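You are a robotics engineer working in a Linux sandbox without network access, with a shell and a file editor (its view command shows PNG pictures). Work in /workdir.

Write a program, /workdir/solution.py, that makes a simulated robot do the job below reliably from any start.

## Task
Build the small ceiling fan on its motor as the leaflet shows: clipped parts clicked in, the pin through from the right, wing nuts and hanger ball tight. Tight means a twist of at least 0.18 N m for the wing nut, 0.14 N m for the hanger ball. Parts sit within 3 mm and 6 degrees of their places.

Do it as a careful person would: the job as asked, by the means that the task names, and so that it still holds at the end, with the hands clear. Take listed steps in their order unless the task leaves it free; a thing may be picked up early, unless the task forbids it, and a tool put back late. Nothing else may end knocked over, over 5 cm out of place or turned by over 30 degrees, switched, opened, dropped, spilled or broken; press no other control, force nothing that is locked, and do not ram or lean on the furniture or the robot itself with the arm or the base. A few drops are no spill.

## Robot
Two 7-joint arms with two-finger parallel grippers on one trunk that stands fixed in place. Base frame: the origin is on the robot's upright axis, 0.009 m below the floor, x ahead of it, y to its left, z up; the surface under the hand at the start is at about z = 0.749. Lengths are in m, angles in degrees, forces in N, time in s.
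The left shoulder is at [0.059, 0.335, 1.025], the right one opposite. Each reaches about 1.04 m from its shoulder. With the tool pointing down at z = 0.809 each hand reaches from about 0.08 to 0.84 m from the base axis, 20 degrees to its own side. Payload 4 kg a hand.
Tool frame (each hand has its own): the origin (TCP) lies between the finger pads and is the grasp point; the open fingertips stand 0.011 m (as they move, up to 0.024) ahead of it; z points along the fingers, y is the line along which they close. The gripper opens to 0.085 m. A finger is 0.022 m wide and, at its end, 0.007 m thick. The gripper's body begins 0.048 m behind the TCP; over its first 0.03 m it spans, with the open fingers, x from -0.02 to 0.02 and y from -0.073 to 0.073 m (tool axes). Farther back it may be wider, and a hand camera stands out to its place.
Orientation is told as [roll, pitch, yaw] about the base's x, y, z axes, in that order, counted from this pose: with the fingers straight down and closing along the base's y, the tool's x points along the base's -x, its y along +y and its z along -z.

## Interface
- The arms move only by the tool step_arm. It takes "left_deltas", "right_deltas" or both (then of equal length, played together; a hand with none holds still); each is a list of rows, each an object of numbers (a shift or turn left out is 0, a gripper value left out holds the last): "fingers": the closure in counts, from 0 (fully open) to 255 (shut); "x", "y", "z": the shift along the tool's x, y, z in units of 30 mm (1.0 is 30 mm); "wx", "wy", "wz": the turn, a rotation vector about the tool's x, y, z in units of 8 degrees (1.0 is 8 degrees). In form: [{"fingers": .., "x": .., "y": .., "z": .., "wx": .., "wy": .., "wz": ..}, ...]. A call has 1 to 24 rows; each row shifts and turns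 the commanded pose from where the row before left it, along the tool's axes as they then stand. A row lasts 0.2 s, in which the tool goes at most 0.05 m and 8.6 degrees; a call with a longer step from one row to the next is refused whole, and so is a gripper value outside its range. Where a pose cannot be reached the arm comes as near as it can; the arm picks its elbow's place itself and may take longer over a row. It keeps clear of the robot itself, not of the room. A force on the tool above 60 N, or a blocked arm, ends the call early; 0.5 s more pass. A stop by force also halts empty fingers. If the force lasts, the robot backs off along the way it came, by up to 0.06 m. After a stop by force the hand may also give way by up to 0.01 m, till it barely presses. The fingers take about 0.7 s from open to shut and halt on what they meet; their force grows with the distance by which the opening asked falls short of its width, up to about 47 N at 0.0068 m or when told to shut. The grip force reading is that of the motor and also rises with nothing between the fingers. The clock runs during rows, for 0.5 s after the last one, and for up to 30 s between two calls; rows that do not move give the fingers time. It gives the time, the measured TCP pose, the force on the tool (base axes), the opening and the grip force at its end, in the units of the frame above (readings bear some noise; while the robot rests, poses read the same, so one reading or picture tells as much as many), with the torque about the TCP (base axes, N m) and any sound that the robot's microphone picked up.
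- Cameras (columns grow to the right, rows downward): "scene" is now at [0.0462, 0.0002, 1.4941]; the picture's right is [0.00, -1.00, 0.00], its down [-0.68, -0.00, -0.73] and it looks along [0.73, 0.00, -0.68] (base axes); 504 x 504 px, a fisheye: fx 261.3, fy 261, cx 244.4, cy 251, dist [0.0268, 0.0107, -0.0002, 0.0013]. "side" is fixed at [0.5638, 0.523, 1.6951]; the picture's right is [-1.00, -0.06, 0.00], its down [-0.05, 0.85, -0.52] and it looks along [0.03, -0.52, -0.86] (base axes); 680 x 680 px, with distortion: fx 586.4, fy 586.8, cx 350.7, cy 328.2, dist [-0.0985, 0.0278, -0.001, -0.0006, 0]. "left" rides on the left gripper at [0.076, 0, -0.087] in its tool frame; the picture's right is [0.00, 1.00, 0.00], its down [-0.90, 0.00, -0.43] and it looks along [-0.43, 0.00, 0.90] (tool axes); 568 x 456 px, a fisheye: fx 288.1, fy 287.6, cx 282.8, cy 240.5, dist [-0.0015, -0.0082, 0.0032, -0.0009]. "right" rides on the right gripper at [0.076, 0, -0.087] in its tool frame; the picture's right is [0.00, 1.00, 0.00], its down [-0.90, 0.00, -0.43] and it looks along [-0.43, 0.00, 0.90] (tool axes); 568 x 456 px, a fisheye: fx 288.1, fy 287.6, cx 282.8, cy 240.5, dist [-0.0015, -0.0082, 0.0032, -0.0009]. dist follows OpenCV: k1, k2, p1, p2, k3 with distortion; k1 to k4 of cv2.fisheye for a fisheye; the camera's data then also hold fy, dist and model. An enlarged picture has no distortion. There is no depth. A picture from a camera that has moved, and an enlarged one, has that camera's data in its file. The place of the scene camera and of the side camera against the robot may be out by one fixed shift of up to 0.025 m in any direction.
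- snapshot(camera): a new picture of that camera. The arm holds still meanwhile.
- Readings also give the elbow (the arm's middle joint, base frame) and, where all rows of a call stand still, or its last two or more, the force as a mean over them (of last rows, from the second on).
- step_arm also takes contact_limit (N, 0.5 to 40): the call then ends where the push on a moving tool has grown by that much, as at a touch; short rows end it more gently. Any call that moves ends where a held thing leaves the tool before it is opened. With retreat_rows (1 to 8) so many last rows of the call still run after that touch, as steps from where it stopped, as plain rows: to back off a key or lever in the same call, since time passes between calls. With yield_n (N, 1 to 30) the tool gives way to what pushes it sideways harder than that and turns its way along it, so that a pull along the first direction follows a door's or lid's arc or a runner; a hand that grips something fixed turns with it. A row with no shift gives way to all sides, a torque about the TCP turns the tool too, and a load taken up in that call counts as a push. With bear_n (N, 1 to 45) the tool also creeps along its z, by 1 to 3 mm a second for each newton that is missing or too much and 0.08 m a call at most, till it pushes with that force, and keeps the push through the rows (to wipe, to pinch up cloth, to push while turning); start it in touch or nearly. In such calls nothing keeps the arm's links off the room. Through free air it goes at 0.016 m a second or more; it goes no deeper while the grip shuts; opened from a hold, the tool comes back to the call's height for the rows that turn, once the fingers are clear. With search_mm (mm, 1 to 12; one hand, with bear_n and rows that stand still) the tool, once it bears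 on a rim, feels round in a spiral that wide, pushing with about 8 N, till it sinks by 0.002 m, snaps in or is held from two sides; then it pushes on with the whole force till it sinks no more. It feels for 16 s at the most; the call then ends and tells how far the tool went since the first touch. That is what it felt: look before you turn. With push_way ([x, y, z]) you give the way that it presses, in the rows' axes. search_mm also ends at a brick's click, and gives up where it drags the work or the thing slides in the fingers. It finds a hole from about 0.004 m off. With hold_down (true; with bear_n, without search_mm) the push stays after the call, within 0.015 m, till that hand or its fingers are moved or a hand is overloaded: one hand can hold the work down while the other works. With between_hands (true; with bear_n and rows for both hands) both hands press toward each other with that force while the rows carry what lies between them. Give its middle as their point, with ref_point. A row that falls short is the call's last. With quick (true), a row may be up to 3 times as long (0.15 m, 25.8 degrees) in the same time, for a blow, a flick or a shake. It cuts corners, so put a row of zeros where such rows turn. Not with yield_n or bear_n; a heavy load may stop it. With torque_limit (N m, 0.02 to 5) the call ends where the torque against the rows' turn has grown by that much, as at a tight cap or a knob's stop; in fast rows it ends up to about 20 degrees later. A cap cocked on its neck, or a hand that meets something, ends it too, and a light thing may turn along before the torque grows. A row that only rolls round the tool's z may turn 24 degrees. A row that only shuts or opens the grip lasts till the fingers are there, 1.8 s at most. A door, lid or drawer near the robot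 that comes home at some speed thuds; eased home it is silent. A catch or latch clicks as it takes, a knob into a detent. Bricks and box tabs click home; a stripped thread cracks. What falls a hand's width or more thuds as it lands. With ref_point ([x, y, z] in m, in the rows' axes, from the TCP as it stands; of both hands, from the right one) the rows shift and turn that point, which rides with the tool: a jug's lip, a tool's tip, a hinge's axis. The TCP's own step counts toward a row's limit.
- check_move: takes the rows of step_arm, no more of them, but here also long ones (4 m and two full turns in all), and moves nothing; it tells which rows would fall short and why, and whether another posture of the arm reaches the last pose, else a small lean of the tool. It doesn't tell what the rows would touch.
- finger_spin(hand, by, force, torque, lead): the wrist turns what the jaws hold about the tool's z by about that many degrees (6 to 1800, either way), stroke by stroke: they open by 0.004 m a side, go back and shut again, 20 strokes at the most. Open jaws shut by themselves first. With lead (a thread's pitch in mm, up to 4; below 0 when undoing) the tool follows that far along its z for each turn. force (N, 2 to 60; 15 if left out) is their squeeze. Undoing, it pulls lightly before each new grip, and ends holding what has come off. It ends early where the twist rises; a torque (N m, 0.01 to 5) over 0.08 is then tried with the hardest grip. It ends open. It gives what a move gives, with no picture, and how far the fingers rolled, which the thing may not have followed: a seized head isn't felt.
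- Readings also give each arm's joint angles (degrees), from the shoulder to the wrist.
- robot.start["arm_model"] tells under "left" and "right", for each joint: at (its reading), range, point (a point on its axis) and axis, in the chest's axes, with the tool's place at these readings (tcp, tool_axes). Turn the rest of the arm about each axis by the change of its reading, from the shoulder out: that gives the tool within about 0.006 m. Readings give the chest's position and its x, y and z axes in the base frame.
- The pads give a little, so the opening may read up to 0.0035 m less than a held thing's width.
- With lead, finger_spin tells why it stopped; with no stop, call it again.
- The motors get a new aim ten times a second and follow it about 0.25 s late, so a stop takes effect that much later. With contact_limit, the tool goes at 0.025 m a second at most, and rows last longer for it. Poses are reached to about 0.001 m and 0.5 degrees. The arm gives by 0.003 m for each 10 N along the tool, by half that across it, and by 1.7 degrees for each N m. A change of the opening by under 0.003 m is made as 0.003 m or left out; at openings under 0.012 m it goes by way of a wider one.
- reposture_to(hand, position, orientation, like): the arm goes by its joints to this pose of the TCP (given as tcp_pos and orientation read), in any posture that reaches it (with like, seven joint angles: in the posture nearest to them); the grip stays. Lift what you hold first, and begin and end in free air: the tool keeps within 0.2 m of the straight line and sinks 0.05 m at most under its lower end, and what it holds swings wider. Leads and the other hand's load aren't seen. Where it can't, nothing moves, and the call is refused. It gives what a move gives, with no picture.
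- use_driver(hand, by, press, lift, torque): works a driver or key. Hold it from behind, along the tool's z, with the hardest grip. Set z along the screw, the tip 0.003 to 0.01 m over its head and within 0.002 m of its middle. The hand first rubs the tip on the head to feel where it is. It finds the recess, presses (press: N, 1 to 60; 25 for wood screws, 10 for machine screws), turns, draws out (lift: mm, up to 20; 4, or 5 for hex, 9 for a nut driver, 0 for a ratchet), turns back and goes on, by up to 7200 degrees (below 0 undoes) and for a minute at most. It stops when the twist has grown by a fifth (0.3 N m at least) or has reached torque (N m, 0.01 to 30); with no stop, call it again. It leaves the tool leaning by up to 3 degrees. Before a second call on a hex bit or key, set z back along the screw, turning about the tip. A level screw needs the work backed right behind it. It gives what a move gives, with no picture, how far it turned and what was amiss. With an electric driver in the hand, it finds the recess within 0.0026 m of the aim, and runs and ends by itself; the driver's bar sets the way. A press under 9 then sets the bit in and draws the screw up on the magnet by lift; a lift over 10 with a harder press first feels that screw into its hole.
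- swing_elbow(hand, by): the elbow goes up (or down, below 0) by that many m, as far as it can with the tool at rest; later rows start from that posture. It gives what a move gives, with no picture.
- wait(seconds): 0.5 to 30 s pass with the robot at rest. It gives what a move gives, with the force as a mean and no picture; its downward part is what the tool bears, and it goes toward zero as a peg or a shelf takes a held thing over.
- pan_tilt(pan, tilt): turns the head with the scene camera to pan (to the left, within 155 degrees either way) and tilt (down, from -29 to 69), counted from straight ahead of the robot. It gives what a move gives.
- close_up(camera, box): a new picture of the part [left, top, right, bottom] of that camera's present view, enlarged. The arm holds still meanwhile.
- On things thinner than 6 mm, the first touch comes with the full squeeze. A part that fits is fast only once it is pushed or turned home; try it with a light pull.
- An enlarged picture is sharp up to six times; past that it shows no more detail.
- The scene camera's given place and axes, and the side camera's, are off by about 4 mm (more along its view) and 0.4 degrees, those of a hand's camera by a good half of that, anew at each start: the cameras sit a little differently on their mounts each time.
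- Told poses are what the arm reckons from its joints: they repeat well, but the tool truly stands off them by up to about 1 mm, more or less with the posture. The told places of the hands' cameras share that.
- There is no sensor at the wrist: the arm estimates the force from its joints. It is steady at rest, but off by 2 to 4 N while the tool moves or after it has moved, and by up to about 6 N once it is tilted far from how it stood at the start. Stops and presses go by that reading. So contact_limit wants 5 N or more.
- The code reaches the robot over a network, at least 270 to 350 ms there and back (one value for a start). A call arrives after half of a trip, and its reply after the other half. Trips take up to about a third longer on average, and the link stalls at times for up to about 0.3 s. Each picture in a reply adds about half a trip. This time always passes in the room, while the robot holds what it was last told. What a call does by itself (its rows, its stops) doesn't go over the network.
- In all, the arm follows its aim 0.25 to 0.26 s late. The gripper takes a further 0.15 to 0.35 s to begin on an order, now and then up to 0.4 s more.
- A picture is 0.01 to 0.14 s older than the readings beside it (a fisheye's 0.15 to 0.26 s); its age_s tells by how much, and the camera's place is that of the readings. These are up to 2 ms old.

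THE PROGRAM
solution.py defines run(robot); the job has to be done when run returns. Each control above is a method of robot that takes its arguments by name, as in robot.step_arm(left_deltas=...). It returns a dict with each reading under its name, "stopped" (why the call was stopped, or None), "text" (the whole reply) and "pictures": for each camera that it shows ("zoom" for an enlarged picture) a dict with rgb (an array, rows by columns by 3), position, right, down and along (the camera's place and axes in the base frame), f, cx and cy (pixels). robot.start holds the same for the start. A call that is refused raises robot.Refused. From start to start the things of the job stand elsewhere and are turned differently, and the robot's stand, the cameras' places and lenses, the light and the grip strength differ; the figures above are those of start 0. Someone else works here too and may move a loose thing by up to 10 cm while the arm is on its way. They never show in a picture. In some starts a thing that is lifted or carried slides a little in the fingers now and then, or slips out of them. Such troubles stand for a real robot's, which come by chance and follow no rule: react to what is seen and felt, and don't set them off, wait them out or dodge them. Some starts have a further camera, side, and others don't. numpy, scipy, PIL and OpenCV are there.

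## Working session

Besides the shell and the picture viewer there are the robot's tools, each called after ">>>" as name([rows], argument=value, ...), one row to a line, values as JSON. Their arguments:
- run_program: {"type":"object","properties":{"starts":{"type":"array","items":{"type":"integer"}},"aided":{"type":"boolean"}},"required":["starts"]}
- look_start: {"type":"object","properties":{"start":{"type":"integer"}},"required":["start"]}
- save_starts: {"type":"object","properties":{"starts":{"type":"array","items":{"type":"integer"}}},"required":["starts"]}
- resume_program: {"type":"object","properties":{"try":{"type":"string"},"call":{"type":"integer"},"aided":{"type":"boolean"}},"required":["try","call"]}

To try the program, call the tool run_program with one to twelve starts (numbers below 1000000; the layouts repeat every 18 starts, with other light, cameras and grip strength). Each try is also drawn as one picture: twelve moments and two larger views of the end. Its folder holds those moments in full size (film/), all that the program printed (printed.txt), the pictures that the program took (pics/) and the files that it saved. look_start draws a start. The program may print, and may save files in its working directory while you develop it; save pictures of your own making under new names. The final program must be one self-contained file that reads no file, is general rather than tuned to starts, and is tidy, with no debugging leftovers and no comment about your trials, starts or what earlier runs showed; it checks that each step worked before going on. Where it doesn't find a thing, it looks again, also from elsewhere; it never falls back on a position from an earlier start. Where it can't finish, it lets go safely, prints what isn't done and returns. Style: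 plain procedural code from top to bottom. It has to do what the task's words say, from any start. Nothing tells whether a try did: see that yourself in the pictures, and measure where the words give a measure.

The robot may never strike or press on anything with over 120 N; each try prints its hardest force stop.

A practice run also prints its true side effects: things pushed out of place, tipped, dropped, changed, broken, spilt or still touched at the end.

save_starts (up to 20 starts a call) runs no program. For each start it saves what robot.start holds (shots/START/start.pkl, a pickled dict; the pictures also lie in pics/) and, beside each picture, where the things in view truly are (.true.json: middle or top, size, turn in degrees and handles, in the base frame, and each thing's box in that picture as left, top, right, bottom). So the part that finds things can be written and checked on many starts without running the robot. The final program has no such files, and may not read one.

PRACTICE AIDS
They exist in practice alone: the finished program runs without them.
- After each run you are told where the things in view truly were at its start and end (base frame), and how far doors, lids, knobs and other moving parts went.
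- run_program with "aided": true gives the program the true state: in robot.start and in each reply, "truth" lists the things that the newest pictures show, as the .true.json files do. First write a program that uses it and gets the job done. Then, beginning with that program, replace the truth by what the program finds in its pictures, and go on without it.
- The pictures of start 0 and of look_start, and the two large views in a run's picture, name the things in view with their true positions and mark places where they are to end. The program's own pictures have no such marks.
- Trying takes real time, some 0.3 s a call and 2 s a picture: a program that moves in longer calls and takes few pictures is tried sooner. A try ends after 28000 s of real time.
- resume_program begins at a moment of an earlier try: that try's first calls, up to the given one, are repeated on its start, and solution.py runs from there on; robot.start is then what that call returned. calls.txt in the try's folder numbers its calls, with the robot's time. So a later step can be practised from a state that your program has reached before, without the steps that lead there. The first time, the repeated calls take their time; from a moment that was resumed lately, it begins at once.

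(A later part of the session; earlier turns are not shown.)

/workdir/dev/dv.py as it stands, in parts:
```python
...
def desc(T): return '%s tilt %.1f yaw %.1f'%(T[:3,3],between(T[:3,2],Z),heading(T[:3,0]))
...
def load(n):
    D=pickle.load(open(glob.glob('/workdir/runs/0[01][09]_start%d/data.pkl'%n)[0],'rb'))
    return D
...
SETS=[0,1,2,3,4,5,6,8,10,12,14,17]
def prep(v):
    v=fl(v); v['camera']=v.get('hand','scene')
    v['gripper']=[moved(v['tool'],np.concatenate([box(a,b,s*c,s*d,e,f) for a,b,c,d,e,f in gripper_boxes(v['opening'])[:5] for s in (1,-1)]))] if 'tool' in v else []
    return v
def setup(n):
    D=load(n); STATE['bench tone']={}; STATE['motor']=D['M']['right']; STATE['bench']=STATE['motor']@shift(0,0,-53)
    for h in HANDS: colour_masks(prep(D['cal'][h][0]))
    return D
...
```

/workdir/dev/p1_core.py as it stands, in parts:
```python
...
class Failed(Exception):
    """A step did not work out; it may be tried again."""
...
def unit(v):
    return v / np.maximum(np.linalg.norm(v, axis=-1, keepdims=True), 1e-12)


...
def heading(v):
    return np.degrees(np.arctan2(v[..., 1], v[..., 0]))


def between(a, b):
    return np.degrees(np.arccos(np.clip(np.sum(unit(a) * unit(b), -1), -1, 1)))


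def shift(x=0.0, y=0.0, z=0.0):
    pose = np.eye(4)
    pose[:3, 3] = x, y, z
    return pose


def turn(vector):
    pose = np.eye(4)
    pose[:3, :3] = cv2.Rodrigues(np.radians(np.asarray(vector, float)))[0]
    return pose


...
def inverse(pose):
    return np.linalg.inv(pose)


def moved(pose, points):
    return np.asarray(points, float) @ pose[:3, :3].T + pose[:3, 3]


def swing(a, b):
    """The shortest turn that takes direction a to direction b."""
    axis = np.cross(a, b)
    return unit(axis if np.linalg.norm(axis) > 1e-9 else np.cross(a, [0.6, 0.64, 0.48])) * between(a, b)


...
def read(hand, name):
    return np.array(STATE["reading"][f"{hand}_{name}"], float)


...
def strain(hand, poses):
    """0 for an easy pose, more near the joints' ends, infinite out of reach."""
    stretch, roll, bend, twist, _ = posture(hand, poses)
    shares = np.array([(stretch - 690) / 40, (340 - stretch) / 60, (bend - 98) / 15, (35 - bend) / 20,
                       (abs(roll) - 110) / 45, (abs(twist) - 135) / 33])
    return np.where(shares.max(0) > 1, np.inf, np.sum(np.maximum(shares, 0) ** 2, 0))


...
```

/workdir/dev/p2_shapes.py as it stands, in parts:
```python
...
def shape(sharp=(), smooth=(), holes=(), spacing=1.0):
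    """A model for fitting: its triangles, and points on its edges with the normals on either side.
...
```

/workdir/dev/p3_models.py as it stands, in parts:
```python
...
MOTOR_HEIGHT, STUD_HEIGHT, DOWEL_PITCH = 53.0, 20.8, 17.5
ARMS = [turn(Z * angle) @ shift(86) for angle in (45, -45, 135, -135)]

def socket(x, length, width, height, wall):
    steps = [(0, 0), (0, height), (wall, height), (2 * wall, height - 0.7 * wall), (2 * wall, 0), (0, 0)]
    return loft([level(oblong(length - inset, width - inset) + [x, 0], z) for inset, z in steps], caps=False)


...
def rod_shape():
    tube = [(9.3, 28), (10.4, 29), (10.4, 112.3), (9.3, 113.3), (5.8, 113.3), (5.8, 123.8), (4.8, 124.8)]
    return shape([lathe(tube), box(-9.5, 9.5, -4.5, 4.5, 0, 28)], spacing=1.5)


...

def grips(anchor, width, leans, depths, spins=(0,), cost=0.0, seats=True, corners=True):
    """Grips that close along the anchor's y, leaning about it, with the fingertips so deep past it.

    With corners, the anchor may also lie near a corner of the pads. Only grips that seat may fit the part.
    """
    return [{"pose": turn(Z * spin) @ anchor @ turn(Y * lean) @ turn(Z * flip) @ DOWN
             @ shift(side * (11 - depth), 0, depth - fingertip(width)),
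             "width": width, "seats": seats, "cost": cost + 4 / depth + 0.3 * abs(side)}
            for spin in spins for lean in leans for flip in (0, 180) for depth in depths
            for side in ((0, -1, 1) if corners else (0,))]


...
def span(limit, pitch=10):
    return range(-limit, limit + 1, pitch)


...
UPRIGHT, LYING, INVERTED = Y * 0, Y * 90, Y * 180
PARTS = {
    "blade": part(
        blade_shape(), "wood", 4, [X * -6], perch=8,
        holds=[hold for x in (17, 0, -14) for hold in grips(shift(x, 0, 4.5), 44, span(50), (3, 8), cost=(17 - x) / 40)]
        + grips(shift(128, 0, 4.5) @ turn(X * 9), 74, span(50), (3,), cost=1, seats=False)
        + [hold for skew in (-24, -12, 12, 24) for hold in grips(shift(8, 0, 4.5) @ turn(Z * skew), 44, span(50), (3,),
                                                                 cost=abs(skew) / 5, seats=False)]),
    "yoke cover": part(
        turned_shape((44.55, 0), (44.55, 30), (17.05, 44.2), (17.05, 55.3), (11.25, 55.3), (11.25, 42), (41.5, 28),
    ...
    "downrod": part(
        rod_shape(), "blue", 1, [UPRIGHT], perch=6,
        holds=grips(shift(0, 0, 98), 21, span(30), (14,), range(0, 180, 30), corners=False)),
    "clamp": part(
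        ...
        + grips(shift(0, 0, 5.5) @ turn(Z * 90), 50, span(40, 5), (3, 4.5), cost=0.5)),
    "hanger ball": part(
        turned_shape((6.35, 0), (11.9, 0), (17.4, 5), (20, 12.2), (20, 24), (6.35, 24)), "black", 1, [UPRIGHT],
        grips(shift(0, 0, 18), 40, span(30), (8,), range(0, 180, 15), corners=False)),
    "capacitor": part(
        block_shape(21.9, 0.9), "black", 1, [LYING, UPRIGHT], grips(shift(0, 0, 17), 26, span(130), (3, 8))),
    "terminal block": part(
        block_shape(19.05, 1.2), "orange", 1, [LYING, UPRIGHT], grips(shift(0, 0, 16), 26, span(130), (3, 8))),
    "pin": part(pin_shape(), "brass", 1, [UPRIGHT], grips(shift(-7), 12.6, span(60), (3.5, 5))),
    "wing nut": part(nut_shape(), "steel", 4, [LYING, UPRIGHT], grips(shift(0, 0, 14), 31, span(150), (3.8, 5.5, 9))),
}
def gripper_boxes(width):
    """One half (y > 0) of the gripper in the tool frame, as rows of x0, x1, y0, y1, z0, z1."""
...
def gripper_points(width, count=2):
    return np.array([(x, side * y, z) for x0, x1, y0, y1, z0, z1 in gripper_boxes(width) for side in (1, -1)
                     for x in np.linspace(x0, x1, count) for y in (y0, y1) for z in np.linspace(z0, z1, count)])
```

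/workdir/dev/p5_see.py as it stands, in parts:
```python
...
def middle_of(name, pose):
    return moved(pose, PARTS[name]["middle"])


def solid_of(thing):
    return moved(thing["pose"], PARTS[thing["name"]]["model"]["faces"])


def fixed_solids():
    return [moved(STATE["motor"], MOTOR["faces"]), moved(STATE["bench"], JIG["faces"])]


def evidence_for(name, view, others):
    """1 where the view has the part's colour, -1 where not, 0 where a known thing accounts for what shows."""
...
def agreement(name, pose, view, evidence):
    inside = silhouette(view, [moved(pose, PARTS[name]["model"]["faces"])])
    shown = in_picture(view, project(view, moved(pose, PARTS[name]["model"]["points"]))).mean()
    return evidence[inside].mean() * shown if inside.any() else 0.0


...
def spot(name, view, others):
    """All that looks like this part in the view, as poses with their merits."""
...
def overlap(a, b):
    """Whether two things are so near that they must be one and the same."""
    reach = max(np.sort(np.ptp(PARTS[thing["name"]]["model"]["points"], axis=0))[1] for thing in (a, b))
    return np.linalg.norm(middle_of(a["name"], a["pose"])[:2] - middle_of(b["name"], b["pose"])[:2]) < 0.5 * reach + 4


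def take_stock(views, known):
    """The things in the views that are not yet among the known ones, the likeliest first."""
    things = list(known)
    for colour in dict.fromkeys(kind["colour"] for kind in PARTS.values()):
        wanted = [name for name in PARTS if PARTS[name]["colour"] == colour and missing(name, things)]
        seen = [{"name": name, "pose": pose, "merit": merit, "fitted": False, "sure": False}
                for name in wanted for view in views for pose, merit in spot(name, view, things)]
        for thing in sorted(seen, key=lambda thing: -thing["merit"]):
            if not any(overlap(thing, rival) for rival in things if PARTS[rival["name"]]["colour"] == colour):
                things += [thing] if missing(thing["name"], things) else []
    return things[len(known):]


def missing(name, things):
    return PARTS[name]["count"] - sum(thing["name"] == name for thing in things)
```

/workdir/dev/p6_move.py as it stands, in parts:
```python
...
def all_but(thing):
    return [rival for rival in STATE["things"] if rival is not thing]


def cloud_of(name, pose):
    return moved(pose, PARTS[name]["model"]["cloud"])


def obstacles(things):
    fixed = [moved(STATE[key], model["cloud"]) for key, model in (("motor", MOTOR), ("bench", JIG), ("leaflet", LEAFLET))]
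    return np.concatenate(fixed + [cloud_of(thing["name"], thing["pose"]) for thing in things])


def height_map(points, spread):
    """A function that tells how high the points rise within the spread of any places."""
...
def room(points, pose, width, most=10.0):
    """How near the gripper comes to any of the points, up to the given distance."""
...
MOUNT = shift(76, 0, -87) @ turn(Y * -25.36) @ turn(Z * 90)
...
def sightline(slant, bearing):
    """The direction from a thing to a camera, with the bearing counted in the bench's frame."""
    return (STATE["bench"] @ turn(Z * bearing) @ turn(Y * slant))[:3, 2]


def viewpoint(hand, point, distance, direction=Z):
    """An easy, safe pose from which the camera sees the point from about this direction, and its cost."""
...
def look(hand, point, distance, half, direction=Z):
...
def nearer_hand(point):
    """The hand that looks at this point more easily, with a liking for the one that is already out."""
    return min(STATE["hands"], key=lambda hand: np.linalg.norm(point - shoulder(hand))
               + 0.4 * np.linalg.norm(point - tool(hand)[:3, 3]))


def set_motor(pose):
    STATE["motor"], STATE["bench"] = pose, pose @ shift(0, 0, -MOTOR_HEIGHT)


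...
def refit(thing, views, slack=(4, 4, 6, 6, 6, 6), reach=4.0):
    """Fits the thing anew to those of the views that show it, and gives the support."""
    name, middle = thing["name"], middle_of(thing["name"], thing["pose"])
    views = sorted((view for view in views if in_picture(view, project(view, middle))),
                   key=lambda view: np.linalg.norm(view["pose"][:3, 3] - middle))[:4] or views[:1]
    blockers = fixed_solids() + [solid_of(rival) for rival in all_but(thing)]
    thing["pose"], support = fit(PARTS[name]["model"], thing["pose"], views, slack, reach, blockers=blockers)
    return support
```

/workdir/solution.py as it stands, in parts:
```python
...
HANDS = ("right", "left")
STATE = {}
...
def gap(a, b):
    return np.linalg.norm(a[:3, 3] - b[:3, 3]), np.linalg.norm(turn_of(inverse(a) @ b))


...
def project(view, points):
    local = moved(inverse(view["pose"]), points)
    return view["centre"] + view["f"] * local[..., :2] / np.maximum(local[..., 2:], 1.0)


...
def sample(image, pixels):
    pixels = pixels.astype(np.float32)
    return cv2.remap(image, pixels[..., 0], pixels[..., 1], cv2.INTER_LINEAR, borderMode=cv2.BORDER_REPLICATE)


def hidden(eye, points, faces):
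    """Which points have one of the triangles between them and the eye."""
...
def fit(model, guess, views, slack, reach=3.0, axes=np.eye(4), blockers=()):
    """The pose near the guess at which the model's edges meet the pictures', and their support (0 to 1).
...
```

View /workdir/my/a.png

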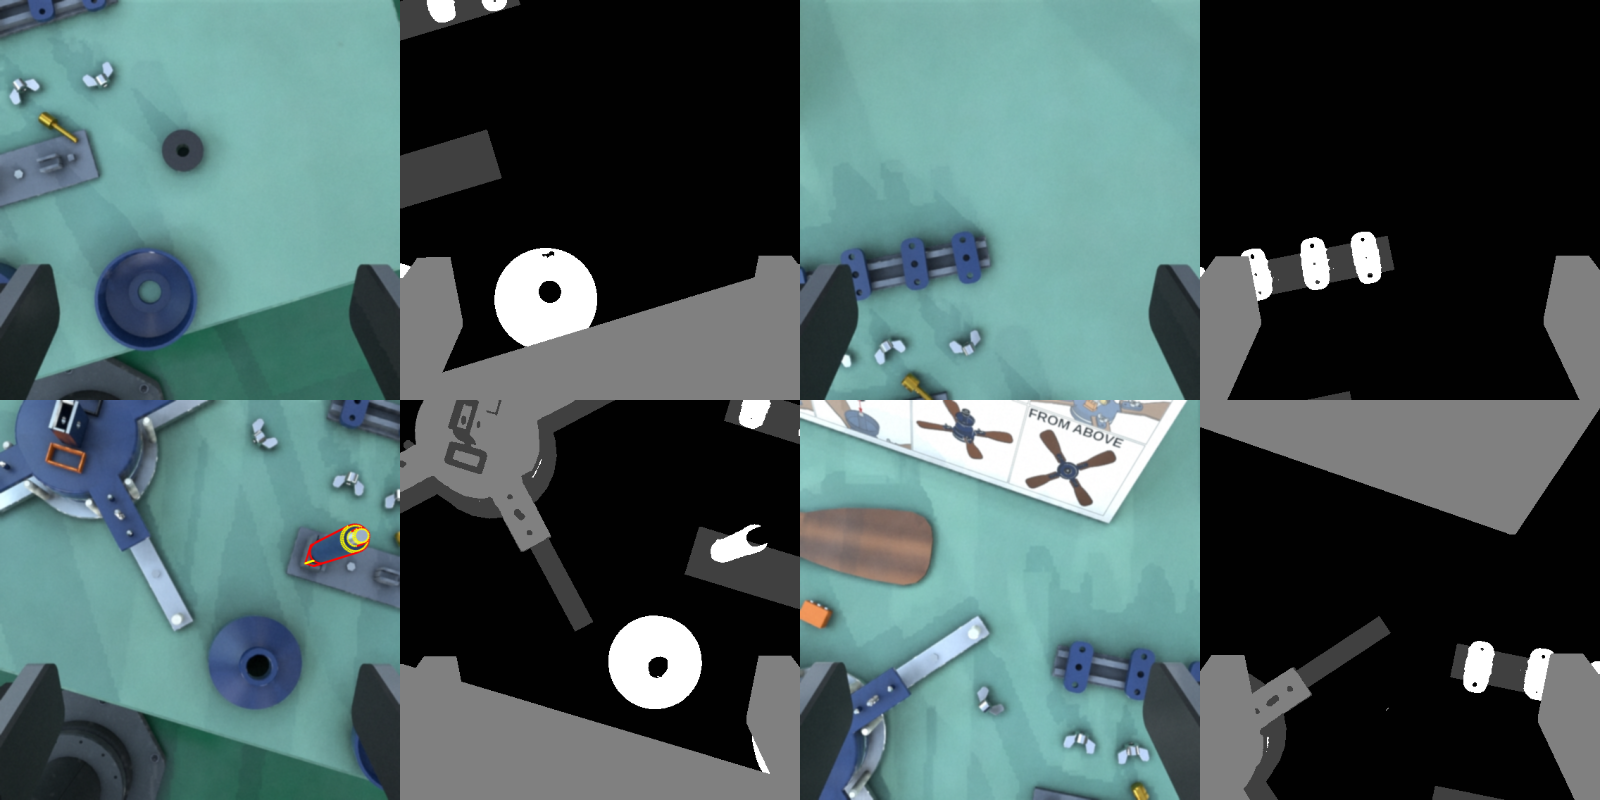

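```bash
cd /workdir/dev; python3 - <<'E'
s=open('p5_see.py').read()
a=s.index('def take_stock'); b=s.index('def missing')
s=s[:a]+'''def spot_stood_rod(view, others):
    pose, support = fit(PARTS["downrod"]["model"], STATE["bench"] @ ROD_STAND, [view], [1, 1, 0.3, 1.5, 1.5, 0.1],
                        blockers=fixed_solids())
    share = agreement("downrod", pose, view, evidence_for("downrod", view, others))
    return [(pose, 2.0 + support)] if support > 0.3 and share > 0.15 else []


def take_stock(views, known):
    """The things in the views that are not yet among the known ones. Look-alikes compete for each place."""
    things = list(known)
    for names in (["blade"], ["yoke cover", "canopy"], ["clamp", "downrod"], ["hanger ball", "capacitor"],
                  ["terminal block"], ["pin"], ["wing nut"]):
        seen = [(name, pose, merit) for name in names if missing(name, things) for view in views
                for pose, merit in spot(name, view, things) + (spot_stood_rod(view, things) if name == "downrod" else [])]
        for name, pose, merit in sorted(seen, key=lambda entry: -entry[2]):
            thing = {"name": name, "pose": pose, "merit": merit, "fitted": False, "sure": False}
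            if missing(name, things) and not any(overlap(thing, rival) for rival in things if rival["name"] in names):
                things.append(thing)
    return things[len(known):]


'''+s[b:]
open('p5_see.py','w').write(s)
s=open('p3_models.py').read()
s=s.replace('rod_shape(), "blue", 1, [UPRIGHT], perch=6,\n        holds=grips','rod_shape(), "blue", 1, [LYING], grips').replace("\n\n\ndef socket","\nROD_STAND = shift(-35, -245, 6)\n\n\ndef socket")
open('p3_models.py','w').write(s)
s=open('p6_move.py').read()
s=s.replace('''    STATE["motor"], STATE["bench"] = pose, pose @ shift(0, 0, -MOTOR_HEIGHT)''','''    STATE["motor"] = shift(*pose[:3, 3]) @ turn(Z * heading(pose[:3, 0]))
    STATE["bench"] = STATE["motor"] @ shift(0, 0, -MOTOR_HEIGHT)''')
s=s.replace('''    thing["pose"], support = fit(PARTS[name]["model"], thing["pose"], views, slack, reach, blockers=blockers)
    return support
''','''    pose, support = fit(PARTS[name]["model"], thing["pose"], views, slack, reach, blockers=blockers)
    thing["pose"] = settled(name, pose)
    return support


def about(point, rotation):
    return shift(*point) @ turn(rotation) @ shift(*-point)


def settled(name, pose):
    """The pose, laid exactly into the rest that it is close to."""
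    kind, middle, floor = PARTS[name], middle_of(name, pose), STATE["bench"][2, 3]
    if name == "pin":
        pose = pose @ turn(X * -heading(pose[2, [2, 1]]))
    for rest in kind["rests"] if name != "blade" else ():
        up = pose[:3, :3] @ rest[2, :3]
        for perch in (0, kind["perch"]):
            rise = floor + perch + middle_of(name, rest)[2] - middle[2]
            if between(up, Z) < (3 if name == "pin" else 8) and -4 < -rise < 2:
                return shift(0, 0, rise) @ about(middle, swing(up, Z)) @ pose
    return shift(0, 0, max(floor - cloud_of(name, pose)[:, 2].min(), 0)) @ pose


def inspect(thing):
    """Measures a loose thing from two sides; it is struck off where it is not there."""
    name, kind = thing["name"], PARTS[thing["name"]]
    middle = middle_of(name, thing["pose"])
    hand, distance, half = nearer_hand(middle), 230 + kind["radius"], 20 + kind["radius"]
    blockers = np.concatenate(fixed_solids() + [solid_of(rival) for rival in all_but(thing)])
    ways = [sightline(slant, bearing) for slant in (15, 30, 45) for bearing in range(0, 360, 45)]
    options = [(way, *viewpoint(hand, middle, distance, way)) for way in ways]
    points = cloud_of(name, thing["pose"])[::20] + 2 * Z
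    options = [((way, (pose @ MOUNT)[:3, 3]), cost + between(way, Z) / 30) for way, pose, cost in options if cost < 50]
    options = [(option, cost + 15 * hidden(option[1], points, blockers).mean()) for option, cost in options]
    if not options:
        raise Failed(f"the {name} cannot be looked at")
    (way, eye), _ = min(options, key=second)
    (second_way, _), _ = min(options, key=lambda o: o[1] + (min(between(o[0][1] - middle, eye - middle) - 40, 0) / 8) ** 2)
    views = [look(hand, middle, distance, half, direction) for direction in (way, second_way)]
    if refit(thing, views) < 0.27:
        STATE["things"] = all_but(thing)
        raise Failed(f"the {name} is not where it was")
    if name in ("capacitor", "terminal block"):
        find_top(thing, hand)
    thing["sure"] = True


def find_top(thing, hand):
    """Turns a block's pose so that its z points out of the face with the screws or the print."""
    name, marks = thing["name"], []
    poses = [thing["pose"], thing["pose"] @ about(PARTS[name]["middle"], X * 180)]
    for pose in poses:
        top, normal = pose @ shift(*2 * PARTS[name]["middle"]), pose[:3, 2]
        if normal[2] < -0.5:
            marks.append(0.0)
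            continue
        view = look(hand, top[:3, 3], 230, 30, unit(normal + 1.1 * Z))
        grid = np.dstack([*np.meshgrid(np.linspace(-3.5, 3.5, 20), np.linspace(-11, 11, 60)), np.zeros((60, 20))])
        tones = np.log(sample(view["rgb"], project(view, moved(top, grid))) + 8)[..., 2]
        mark = np.mean(np.std(tones - ndimage.gaussian_filter1d(tones, 8, axis=0), axis=0))
        facing = normal @ unit(view["pose"][:3, 3] - top[:3, 3])
        note("top", name, mark, facing)
        marks.append(np.log(mark / 0.035) * np.clip(facing - 0.1, 0, 0.4))
    thing["pose"] = poses[int(np.argmax(marks))]
''')
open('p6_move.py','w').write(s)
E
cat > p7_plan.py <<'E'


# ---------------------------------------------------------------- choosing grips

ROUND = [turn(Z * angle) for angle in range(0, 360, 15)]
PIN_SEAT = shift(0, -8.55, 18.8) @ turn(Z * 90)

# In the leaflet's order: where the hand lets go of the part (on the motor, or on each of its arms),
# the turns that make no difference, and how far before that place the part begins to go on.
SEATS = {
    "terminal block": (shift(-26), ROUND[::12], 6),
    "capacitor": (shift(26), ROUND[::12], 6),
    "blade": (shift(), ROUND[:1], 21),
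    "clamp": (shift(0, 0, 5), ROUND[::12], 16),
    "wing nut": (shift(0, 0, 19), ROUND, 2),
    "downrod": (shift(0, 0, 5), ROUND[::12], 27),
    "pin": (PIN_SEAT @ shift(-7), [turn(X * angle) for angle in span(30)], 23),
    "yoke cover": (shift(), ROUND, 130),
    "canopy": (shift(0, 0, 55.3), ROUND, 75),
    "hanger ball": (shift(0, 0, 128), ROUND, 2),
}


def free_seats(name):
    seat, turns, _ = SEATS[name]
    seats = [STATE["motor"] @ base @ seat for base in (ARMS if PARTS[name]["count"] == 4 else [np.eye(4)])]
    taken = [thing["pose"] for thing in STATE["things"] if thing["name"] == name and thing["fitted"]]
    return [seat @ twist for seat in seats if all(gap(seat, pose)[0] > 30 for pose in taken) for twist in turns]


def way_out(name):
    """The direction from which the part comes to its seat."""
    return -STATE["motor"][:3, 1] if name == "pin" else Z


def fan_points():
    return np.concatenate([cloud_of("blade", STATE["motor"] @ arm) for arm in ARMS])


def resting_places(thing, count):
    """Poses in which the thing could be put down on the open bench, clear of the fan's blades."""
    name, floor, random = thing["name"], STATE["bench"][2, 3], STATE["random"]
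    points = obstacles(all_but(thing))
    heights = height_map(points, 8) if name == "blade" else height_map(np.concatenate([points, fan_points()]), 30)
    places, outline = [], PARTS[name]["model"]["cloud"][::9]
    for _ in range(30 * count):
        rest = PARTS[name]["rests"][random.integers(len(PARTS[name]["rests"]))]
        local = shift(random.uniform(-210, 230), random.uniform(-560, 560)) @ turn(Z * random.uniform(0, 360)) @ rest
        if moved(local, outline)[:, 0].min() > -222 and heights(moved(STATE["bench"] @ local, outline)).max() < floor + 1:
            places.append(STATE["bench"] @ local)
            if len(places) == count:
                break
    return places


def lift_off_bench(poses, width):
    """How much these tool poses must be raised for the gripper to clear the bench."""
    lowest = (poses[..., 2, :3] @ gripper_points(width).T).min(-1) + poses[..., 2, 3]
    return np.maximum(STATE["bench"][2, 3] + 0.7 - lowest, 0)


def best_access(points, pose, width, ways):
    """The cost, the direction of approach and the opening with which the gripper best gets to the pose."""
    best = (np.inf, None, None)
    for spare in (14, 7):
        jaw = min(width + spare, 85)
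        for way in ways:
            free = room(points, pose, jaw, spare / 2)
            for back in (10, 25, 45, 70):
                free = room(points, shift(*way * back) @ pose, jaw, free) if free > 0.3 else 0
            if free > 0.3 and 3 / free < best[0]:
                best = (3 / free, way, jaw)
            if free > 3.5:
                return best
    return best


def plan(thing, seats, stopovers=0, ends=None):
    """The first move of the cheapest way to bring the thing to one of the seats (or other ends).

    The way may lead over resting places, where the grip or the hand is changed.
    """
    name, hands = thing["name"], STATE["hands"]
    holds, ends = PARTS[name]["grips"], seats if ends is None else ends
    places = np.array([thing["pose"], *ends, *resting_places(thing, stopovers)])
    poses, final = places[:, None] @ holds["pose"], slice(1, 1 + len(ends))
    lifts, leans = np.zeros(poses.shape[:2]), between(poses[..., :3, 2], -Z)
    for width in np.unique(holds["width"]):
        lifts[:, holds["width"] == width] = lift_off_bench(poses[:, holds["width"] == width], width)
    possible = (leans < 68) & (lifts < 4)
    costs = np.full((len(hands), *lifts.shape), np.inf)
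    for number, hand in enumerate(hands):
        costs[number][possible] = strain(hand, poses[possible]) + (leans[possible] / 50) ** 2
    take = costs + holds["cost"] + np.where(lifts < 1.5, 2 * lifts, np.inf)
    put = costs + 0.4 * lifts + np.linalg.norm(places[:, None, :3, 3] - places[0, :3, 3], axis=2) / 600
    if seats:
        slants = between((poses[final] @ MOUNT)[..., :3, 3] - places[final, None, :3, 3], way_out(name))
        put[:, final] += np.where(holds["seats"], (slants / 45) ** 2, np.inf)
        for number, hand in enumerate(hands):
            later = shift(*way_out(name) * SEATS[name][2]) @ places[final] @ turn(Z * -FIRST_TURN.get(name, 0))
            put[number, final] += strain(hand, later[:, None] @ holds["pose"])
    take, put = np.hstack(take), np.hstack(put)
    around, access = obstacles(all_but(thing)), {}
    for _ in range(600):
        onward = np.full(len(places), np.inf)
        for _ in range(3 if stopovers else 1):
            onward[final], onward[0] = 0, np.inf
            holding = (put + onward[:, None]).min(0)
            onward = (take + holding).min(1) + 2
        total, onward[final], onward[0] = onward[0], 0, np.inf
        if np.isinf(total):
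            break
        route, place = [], 0
        while onward[place] > 0:
            choice = (take[place] + holding).argmin()
            route += [(place, choice), (place := (put[:, choice] + onward).argmin(), choice)]
        fresh = [(place, choice % len(holds["cost"])) for place, choice in route]
        for place, hold in [key for key in fresh if key not in access][:1]:
            points = np.concatenate([around, cloud_of(name, places[place])])
            pose = shift(0, 0, lifts[place, hold]) @ poses[place, hold]
            points = points[np.linalg.norm(points - moved(pose, -70 * Z), axis=1) < 190]
            ways = [way_out(name)] if 0 < place <= len(seats) else [Z, -pose[:3, 2]]
            access[place, hold] = best_access(points, pose, holds["span"][hold], ways)
            take[place, hold::len(holds["cost"])] += access[place, hold][0]
            put[place, hold::len(holds["cost"])] += access[place, hold][0]
            break
        else:
            (_, hold), (place, _) = fresh[:2]
            return {"thing": thing, "hand": hands[route[0][1] // len(holds["cost"])], "grip": holds["pose"][hold],
                    "width": holds["width"][hold], "take": access[0, hold][1:], "put": access[place, hold][1:],
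                    "place": places[place], "final": place <= len(ends), "cost": total, "legs": len(route) // 2}
    return {"cost": np.inf}


FIRST_TURN = {"wing nut": 90, "hanger ball": 90}
E
python3 - <<'E'
s=open('p3_models.py').read()
s=s.replace('cost=0.0, seats=True, corners=True):','cost=0.0, seats=True, corners=True, skew=0):').replace('turn(Z * spin) @ anchor @ turn(Y * lean)','turn(Z * spin) @ anchor @ turn(Z * skew) @ turn(Y * lean)').replace('"width": width, "seats": seats,','"width": width, "span": width + abs(skew) / 2, "seats": seats,').replace('shift(8, 0, 4.5) @ turn(Z * skew)','shift(8, 0, 4.5)').replace('cost=abs(skew) / 5, seats=False','cost=abs(skew) / 5, seats=False, skew=skew')
open('p3_models.py','w').write(s)
E
cat > t_plan.py <<'E'
exec(open('/workdir/dev/dv.py').read())
def note(*a): print(*a)
for n in (map(int,sys.argv[1:]) if sys.argv[1:] else SETS):
    D=setup(n); th,STATE['leaflet']=pickle.load(open('/workdir/my/things%d.pkl'%n,'rb'))
    STATE.update(start=pickle.load(open('/workdir/shots/%d/start.pkl'%n,'rb')),hands=HANDS,random=np.random.default_rng(0),load=None)
    th=[t for t in th if t['name']!='downrod']+[dict(name='downrod',pose=STATE['bench']@ROD_STAND)]
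    STATE['things']=th; vs=[prep(v) for v in D['survey']]+[prep(v) for c in D['close'] for v in c[1]]
    for t in th:
        t.update(fitted=False,sure=False)
        if t['name']!='downrod': refit(t,vs)
    out=[]; T=time.time()
    for name in SEATS:
        for t in sorted([t for t in th if t['name']==name],key=lambda t:gap(t['pose'],STATE['motor'])[0]):
            t0=time.time(); S=free_seats(name); m=plan(t,S); c0=m['cost']
            if c0>9: m=plan(t,S,300)
            out.append('%s %.0f'%(name.split()[-1],c0)+('>%.0f'%m['cost'] if c0>9 else '')+('%s%d'%(m['hand'][0],m['legs']) if 'hand' in m else '!!!')+(' (%.0fs)'%(time.time()-t0) if time.time()-t0>3 else ''))
            t['fitted']=True; t['pose']=m['place'] if m.get('final') else S[0]
    print(n,', '.join(out),'%.0fs'%(time.time()-T))
E
export OMP_NUM_THREADS=1 OPENBLAS_NUM_THREADS=1; python3 t_plan.py 0 1 2 > /tmp/o1 & python3 t_plan.py 3 5 10 > /tmp/o2; wait; cat /tmp/o1 /tmp/o2
```

```text
0 block inf>15l2, capacitor inf>inf!!!, blade inf>20l2, blade 4l1, blade 5l1, blade inf>18l2, clamp 6r1, clamp 6r1, clamp 7r1, clamp 6r1, nut inf>inf!!!, nut inf>11r2, nut 7r1, nut inf>11r2, downrod 4r1, pin inf>inf!!! (6s), cover inf>inf!!! (6s), canopy inf>inf!!! (6s), ball 5r1 34s
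1 block inf>12r2, capacitor inf>13r2, blade 4l1, blade 4l1, blade 5l1, blade 7l1, clamp 5r1 (3s), clamp 6r1, clamp 6r1, clamp 7r1, nut inf>12r2, nut inf>10r2, nut 8r1, nut inf>inf!!!, downrod 4r1, pin 19>inf!!! (4s), cover inf>inf!!! (5s), canopy inf>inf!!! (6s), ball inf>inf!!! 33s
2 block 5r1, capacitor 8r1, blade 5l1, blade 4l1, blade 4l1, blade 5l1, clamp 6r1, clamp 6r1, clamp 6r1, clamp 7r1, nut 11>11l1, nut inf>11r2, nut 7l1, nut 5r1, downrod 4r1, pin 8r1, cover inf>inf!!! (5s), canopy inf>inf!!! (6s), ball 5r1 24s
3 block 12>11r2, capacitor 9>9l1, blade 4l1, blade 4r1, blade 8r1, blade 5r1, clamp 6r1, clamp 6r1, clamp 6r1, clamp 6r1, nut inf>10r2, nut inf>inf!!!, nut 4r1, nut 7r1, downrod 4r1, pin 9r1, cover inf>inf!!! (5s), canopy inf>inf!!! (6s), ball inf>inf!!! (3s) 31s
5 block inf>13l2, capacitor inf>13r2, blade 4l1, blade 4l1, blade inf>14l2, blade 5r1, clamp 9>9r1, clamp 6r1, clamp 7r1, clamp 6r1, nut 11>10r2 (5s), nut inf>10r2, nut inf>14r2, nut 9r1, downrod 4r1, pin inf>inf!!!, cover inf>inf!!!, canopy inf>inf!!! (6s), ball 5r1 28s
10 block inf>12r2, capacitor inf>13r2, blade 4r1, blade 4r1, blade 5r1, blade 5r1, clamp 5r1 (4s), clamp 6r1 (4s), clamp 6r1, clamp 6r1, nut 5r1, nut 7r1, nut 4r1, nut inf>14r2, downrod 4r1, pin inf>inf!!!, cover inf>inf!!! (5s), canopy inf>inf!!! (6s), ball inf>inf!!! (3s) 36s
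```

```bash
cd /workdir/dev; cat >> dv.py <<'E'
def why(t,place,ways=None):
    name=t['name']; H=PARTS[name]['grips']; P=place@H['pose']; pts=np.concatenate([obstacles(all_but(t)),cloud_of(name,place)]); R=[]; cnt=[0,0,0]
    for i,p in enumerate(P):
        l=lift_off_bench(p,H['width'][i]); lean=between(p[:3,2],-Z)
        if l>1.5 or lean>68: continue
        cnt[0]+=1; st=[float(strain(h,p)) for h in HANDS]
        if min(st)==np.inf: continue
        cnt[1]+=1; p=shift(0,0,l)@p; q=pts[np.linalg.norm(pts-p[:3,3],axis=1)<250]; a=best_access(q,p,H['span'][i],ways or [Z,-p[:3,2]])
        loc=moved(inverse(p),q); loc[:,1]=abs(loc[:,1]); B=gripper_boxes(H['span'][i]+7); hit=np.all((loc[:,None]>B[:,0::2]-.3)&(loc[:,None]<B[:,1::2]+.3),2)
        R.append((round(a[0],1),round(lean),np.round(st,1).tolist(),np.flatnonzero(hit.any(0)).tolist(),moved(inverse(STATE['bench']),q[hit.any(1)][:1]).round().tolist()))
    print('  why',name,desc(inverse(STATE['bench'])@place),cnt,sum(r[0]<99 for r in R),[str(r).replace('np.float64','') for r in sorted(R)[:3]])
E
sed -i "s/^            t\['fitted'\]=True/            if m['cost']>25: why(t,t['pose']); why(t,S[len(S)\/\/2],[way_out(name)])\n&/" t_plan.py
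export OMP_NUM_THREADS=1 OPENBLAS_NUM_THREADS=1; python3 t_plan.py 0 1 > /tmp/o1 & python3 t_plan.py 3 5 > /tmp/o2; wait; cat /tmp/o1 /tmp/o2
```

```text
  why capacitor [-30.99 171.24   5.68] tilt 89.9 yaw -38.1 [36, 36, 0] 31 ['((0.4), 0, [0.6, 0.0], [], [])', '((0.4), 0, [0.7, 0.0], [], [])', '((0.4), 0, [0.9, 0.0], [], [])']
  why capacitor [26.  0. 53.] tilt 0.0 yaw 180.0 [156, 84, 0] 82 ['((0.4), 0, [0.0, inf], [], [])', '((0.4), 0, [0.1, inf], [], [])', '((0.4), 0, [0.3, inf], [], [])']
  why wing nut [  58.64 -155.74    7.16] tilt 89.8 yaw -38.1 [56, 44, 0] 0 ['(inf, 0, [0.0, inf], [2, 3], [[98.0, -144.0, 48.0]])', '(inf, 0, [0.0, inf], [2, 3], [[98.0, -144.0, 48.0]])', '(inf, 0, [0.0, inf], [2, 3], [[98.0, -144.0, 48.0]])']
  why wing nut [-60.81  60.81  72.  ] tilt 0.0 yaw 135.0 [234, 198, 0] 189 ['((0.4), 0, [0.0, 0.0], [], [])', '((0.4), 0, [0.0, 0.0], [], [])', '((0.4), 0, [0.0, 0.0], [], [])']
  why pin [   4.04 -331.23    8.97] tilt 9.0 yaw -141.6 [70, 56, 0] 50 ['((0.5), 21, [0.0, inf], [], [])', '((0.5), 21, [0.0, inf], [], [])', '((0.6), 1, [0.0, inf], [], [])']
  why pin [  0.   -15.55  71.8 ] tilt 0.0 yaw 90.0 [156, 156, 0] 44 ['((0.6), 20, [0.0, inf], [], [])', '((0.9), 20, [0.0, inf], [], [])', '((0.9), 30, [0.0, inf], [], [])']
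  why yoke cover [-152.89 -217.14    0.04] tilt 0.2 yaw -7.9 [216, 203, 0] 96 ['((0.4), 0, [0.0, inf], [], [])', '((0.4), 0, [0.0, inf], [], [])', '((0.4), 0, [0.0, inf], [], [])']
  why yoke cover [ 0. -0. 53.] tilt 0.0 yaw 180.0 [216, 156, 0] 64 ['((0.8), 30, [0.0, 0.0], [], [])', '((0.8), 30, [0.0, 0.0], [], [])', '((0.8), 30, [0.0, 0.1], [], [])']
  why canopy [-184.75 -374.91    0.28] tilt 0.2 yaw -28.1 [240, 184, 0] 184 ['((0.5), 11, [0.0, inf], [], [])', '((0.5), 11, [0.0, inf], [], [])', '((0.5), 11, [0.0, inf], [], [])']
  why canopy [  0.   -0.  108.3] tilt 0.0 yaw 180.0 [240, 154, 0] 154 ['((0.7), 23, [0.0, 0.0], [], [])', '((0.7), 23, [0.0, 0.0], [], [])', '((0.7), 23, [0.0, 0.0], [], [])']
0 block inf>15l2, capacitor inf>inf!!!, blade inf>20l2, blade 4l1, blade 5l1, blade inf>18l2, clamp 6r1, clamp 6r1, clamp 7r1, clamp 6r1, nut inf>inf!!!, nut inf>11r2, nut 7r1, nut inf>11r2, downrod 4r1, pin inf>inf!!! (6s), cover inf>inf!!! (6s), canopy inf>inf!!! (6s), ball 5r1 60s
  why wing nut [ 239.86 -361.      6.05] tilt 89.9 yaw 128.7 [56, 0, 0] 0 []
  why wing nut [-60.81 -60.81  72.  ] tilt 0.0 yaw 45.0 [234, 198, 0] 189 ['((0.4), 0, [0.0, 0.0], [], [])', '((0.4), 0, [0.0, 0.0], [], [])', '((0.4), 0, [0.0, 0.0], [], [])']
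  why pin [   1.74 -398.3     5.83] tilt 0.1 yaw -12.9 [68, 21, 0] 21 ['((0.4), 0, [0.0, inf], [], [])', '((0.4), 0, [0.0, inf], [], [])', '((0.4), 0, [0.0, inf], [], [])']
  why pin [ -0.   -15.55  71.8 ] tilt 0.0 yaw 90.0 [156, 156, 0] 44 ['((0.6), 20, [0.0, inf], [], [])', '((0.6), 30, [0.0, inf], [], [])', '((0.6), 30, [0.0, inf], [], [])']
  why yoke cover [-200.91  -26.54    0.16] tilt 0.1 yaw -28.0 [216, 216, 0] 208 ['((0.4), 0, [0.0, 0.0], [], [])', '((0.4), 0, [0.0, 0.0], [], [])', '((0.4), 0, [0.0, 0.0], [], [])']
  why yoke cover [ 0. -0. 53.] tilt 0.0 yaw 180.0 [216, 178, 0] 70 ['((0.8), 30, [0.0, 0.0], [], [])', '((0.8), 30, [0.0, 0.0], [], [])', '((0.8), 30, [0.0, 0.0], [], [])']
  why canopy [-104.93 -485.1    -0.47] tilt 0.1 yaw -8.3 [240, 196, 0] 196 ['((0.5), 11, [0.0, inf], [], [])', '((0.5), 11, [0.0, inf], [], [])', '((0.5), 11, [0.0, inf], [], [])']
  why canopy [  0.   -0.  108.3] tilt 0.0 yaw 180.0 [240, 172, 0] 172 ['((0.7), 23, [0.0, 0.0], [], [])', '((0.7), 23, [0.0, 0.0], [], [])', '((0.7), 23, [0.0, 0.0], [], [])']
  why hanger ball [  52.35 -489.7    -0.63] tilt 0.1 yaw -19.2 [168, 130, 0] 130 ['((0.4), 0, [0.0, inf], [], [])', '((0.4), 0, [0.0, inf], [], [])', '((0.4), 0, [0.0, inf], [], [])']
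  why hanger ball [ -0.  -0. 181.] tilt 0.0 yaw 180.0 [168, 132, 0] 132 ['((0.4), 0, [0.1, 0.7], [], [])', '((0.4), 0, [0.1, 0.7], [], [])', '((0.4), 0, [0.1, 0.7], [], [])']
1 block inf>12r2, capacitor inf>13r2, blade 4l1, blade 4l1, blade 5l1, blade 7l1, clamp 5r1 (3s), clamp 6r1, clamp 6r1, clamp 7r1, nut inf>12r2, nut inf>10r2, nut 8r1, nut inf>inf!!!, downrod 4r1, pin 19>inf!!! (4s), cover inf>inf!!! (6s), canopy inf>inf!!! (6s), ball inf>inf!!! (3s) 61s
  why wing nut [  49.6  -269.87    6.89] tilt 91.5 yaw -54.5 [0, 0, 0] 0 []
  why wing nut [-60.81  60.81  72.  ] tilt 0.0 yaw -45.0 [234, 216, 0] 207 ['((0.4), 0, [0.0, 0.0], [], [])', '((0.4), 0, [0.0, 0.0], [], [])', '((0.4), 0, [0.0, 0.1], [], [])']
  why yoke cover [-125.01 -273.41    0.2 ] tilt 0.0 yaw -31.4 [216, 191, 0] 189 ['((0.4), 0, [0.0, inf], [], [])', '((0.4), 0, [0.0, inf], [], [])', '((0.4), 0, [0.0, inf], [], [])']
  why yoke cover [ 0.  0. 53.] tilt 0.0 yaw 180.0 [216, 164, 0] 62 ['((0.8), 30, [0.0, 0.0], [], [])', '((0.8), 30, [0.0, 0.0], [], [])', '((0.8), 30, [0.0, 0.0], [], [])']
  why canopy [-157.45 -431.06    0.32] tilt 0.0 yaw -34.6 [240, 191, 0] 191 ['((0.5), 11, [0.0, inf], [], [])', '((0.5), 11, [0.0, inf], [], [])', '((0.5), 11, [0.0, inf], [], [])']
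  why canopy [  0.    0.  108.3] tilt 0.0 yaw 180.0 [240, 157, 0] 157 ['((0.7), 23, [0.0, 0.0], [], [])', '((0.7), 23, [0.0, 0.0], [], [])', '((0.7), 23, [0.0, 0.0], [], [])']
  why hanger ball [ -26.21 -493.29    0.36] tilt 0.0 yaw -33.7 [168, 142, 0] 142 ['((0.4), 0, [0.0, inf], [], [])', '((0.4), 0, [0.0, inf], [], [])', '((0.4), 0, [0.0, inf], [], [])']
  why hanger ball [  0.   0. 181.] tilt 0.0 yaw 180.0 [168, 124, 0] 124 ['((0.4), 0, [0.0, inf], [], [])', '((0.4), 0, [0.0, inf], [], [])', '((0.4), 0, [0.0, inf], [], [])']
3 block 12>11r2, capacitor 9>9l1, blade 4l1, blade 4r1, blade 8r1, blade 5r1, clamp 6r1, clamp 6r1, clamp 6r1, clamp 6r1, nut inf>10r2, nut inf>inf!!!, nut 4r1, nut 7r1, downrod 4r1, pin 9r1, cover inf>inf!!! (5s), canopy inf>inf!!! (6s), ball inf>inf!!! (3s) 51s
  why pin [ -19.41 -292.74    6.86] tilt 1.4 yaw -30.4 [68, 58, 0] 0 ['(inf, 1, [0.0, inf], [0, 1], [[-34.0, -303.0, 4.0]])', '(inf, 1, [0.0, inf], [0, 1], [[-34.0, -303.0, 4.0]])', '(inf, 1, [0.0, inf], [0, 1], [[-27.0, -306.0, 4.0]])']
  why pin [ -0.   -15.55  71.8 ] tilt 0.0 yaw 90.0 [156, 156, 0] 44 ['((0.6), 20, [0.0, inf], [], [])', '((0.9), 20, [0.0, inf], [], [])', '((0.9), 30, [0.0, inf], [], [])']
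  why yoke cover [-164.8  -181.85   -0.09] tilt 0.1 yaw -28.7 [216, 204, 0] 0 ['(inf, 0, [0.0, 0.5], [0, 1], [[-187.0, -165.0, 50.0]])', '(inf, 0, [0.0, 0.5], [0, 1], [[-187.0, -165.0, 50.0]])', '(inf, 0, [0.0, 0.5], [0, 1], [[-187.0, -165.0, 50.0]])']
  why yoke cover [-0.  0. 53.] tilt 0.0 yaw 180.0 [216, 162, 0] 64 ['((0.8), 30, [0.0, 0.0], [], [])', '((0.8), 30, [0.0, 0.0], [], [])', '((0.8), 30, [0.0, 0.1], [], [])']
  why canopy [-127.17 -313.32    0.11] tilt 0.1 yaw -39.2 [240, 198, 0] 198 ['((0.5), 11, [0.0, inf], [], [])', '((0.5), 11, [0.0, inf], [], [])', '((0.5), 11, [0.0, inf], [], [])']
  why canopy [  0.    0.  108.3] tilt 0.0 yaw 180.0 [240, 155, 0] 155 ['((0.7), 23, [0.0, 0.0], [], [])', '((0.7), 23, [0.0, 0.0], [], [])', '((0.7), 23, [0.0, 0.0], [], [])']
5 block inf>13l2, capacitor inf>13r2, blade 4l1, blade 4l1, blade inf>14l2, blade 5r1, clamp 9>9r1, clamp 6r1, clamp 7r1, clamp 6r1, nut 11>10r2 (5s), nut inf>10r2, nut inf>14r2, nut 9r1, downrod 4r1, pin inf>inf!!!, cover inf>inf!!!, canopy inf>inf!!! (6s), ball 5r1 46s
```

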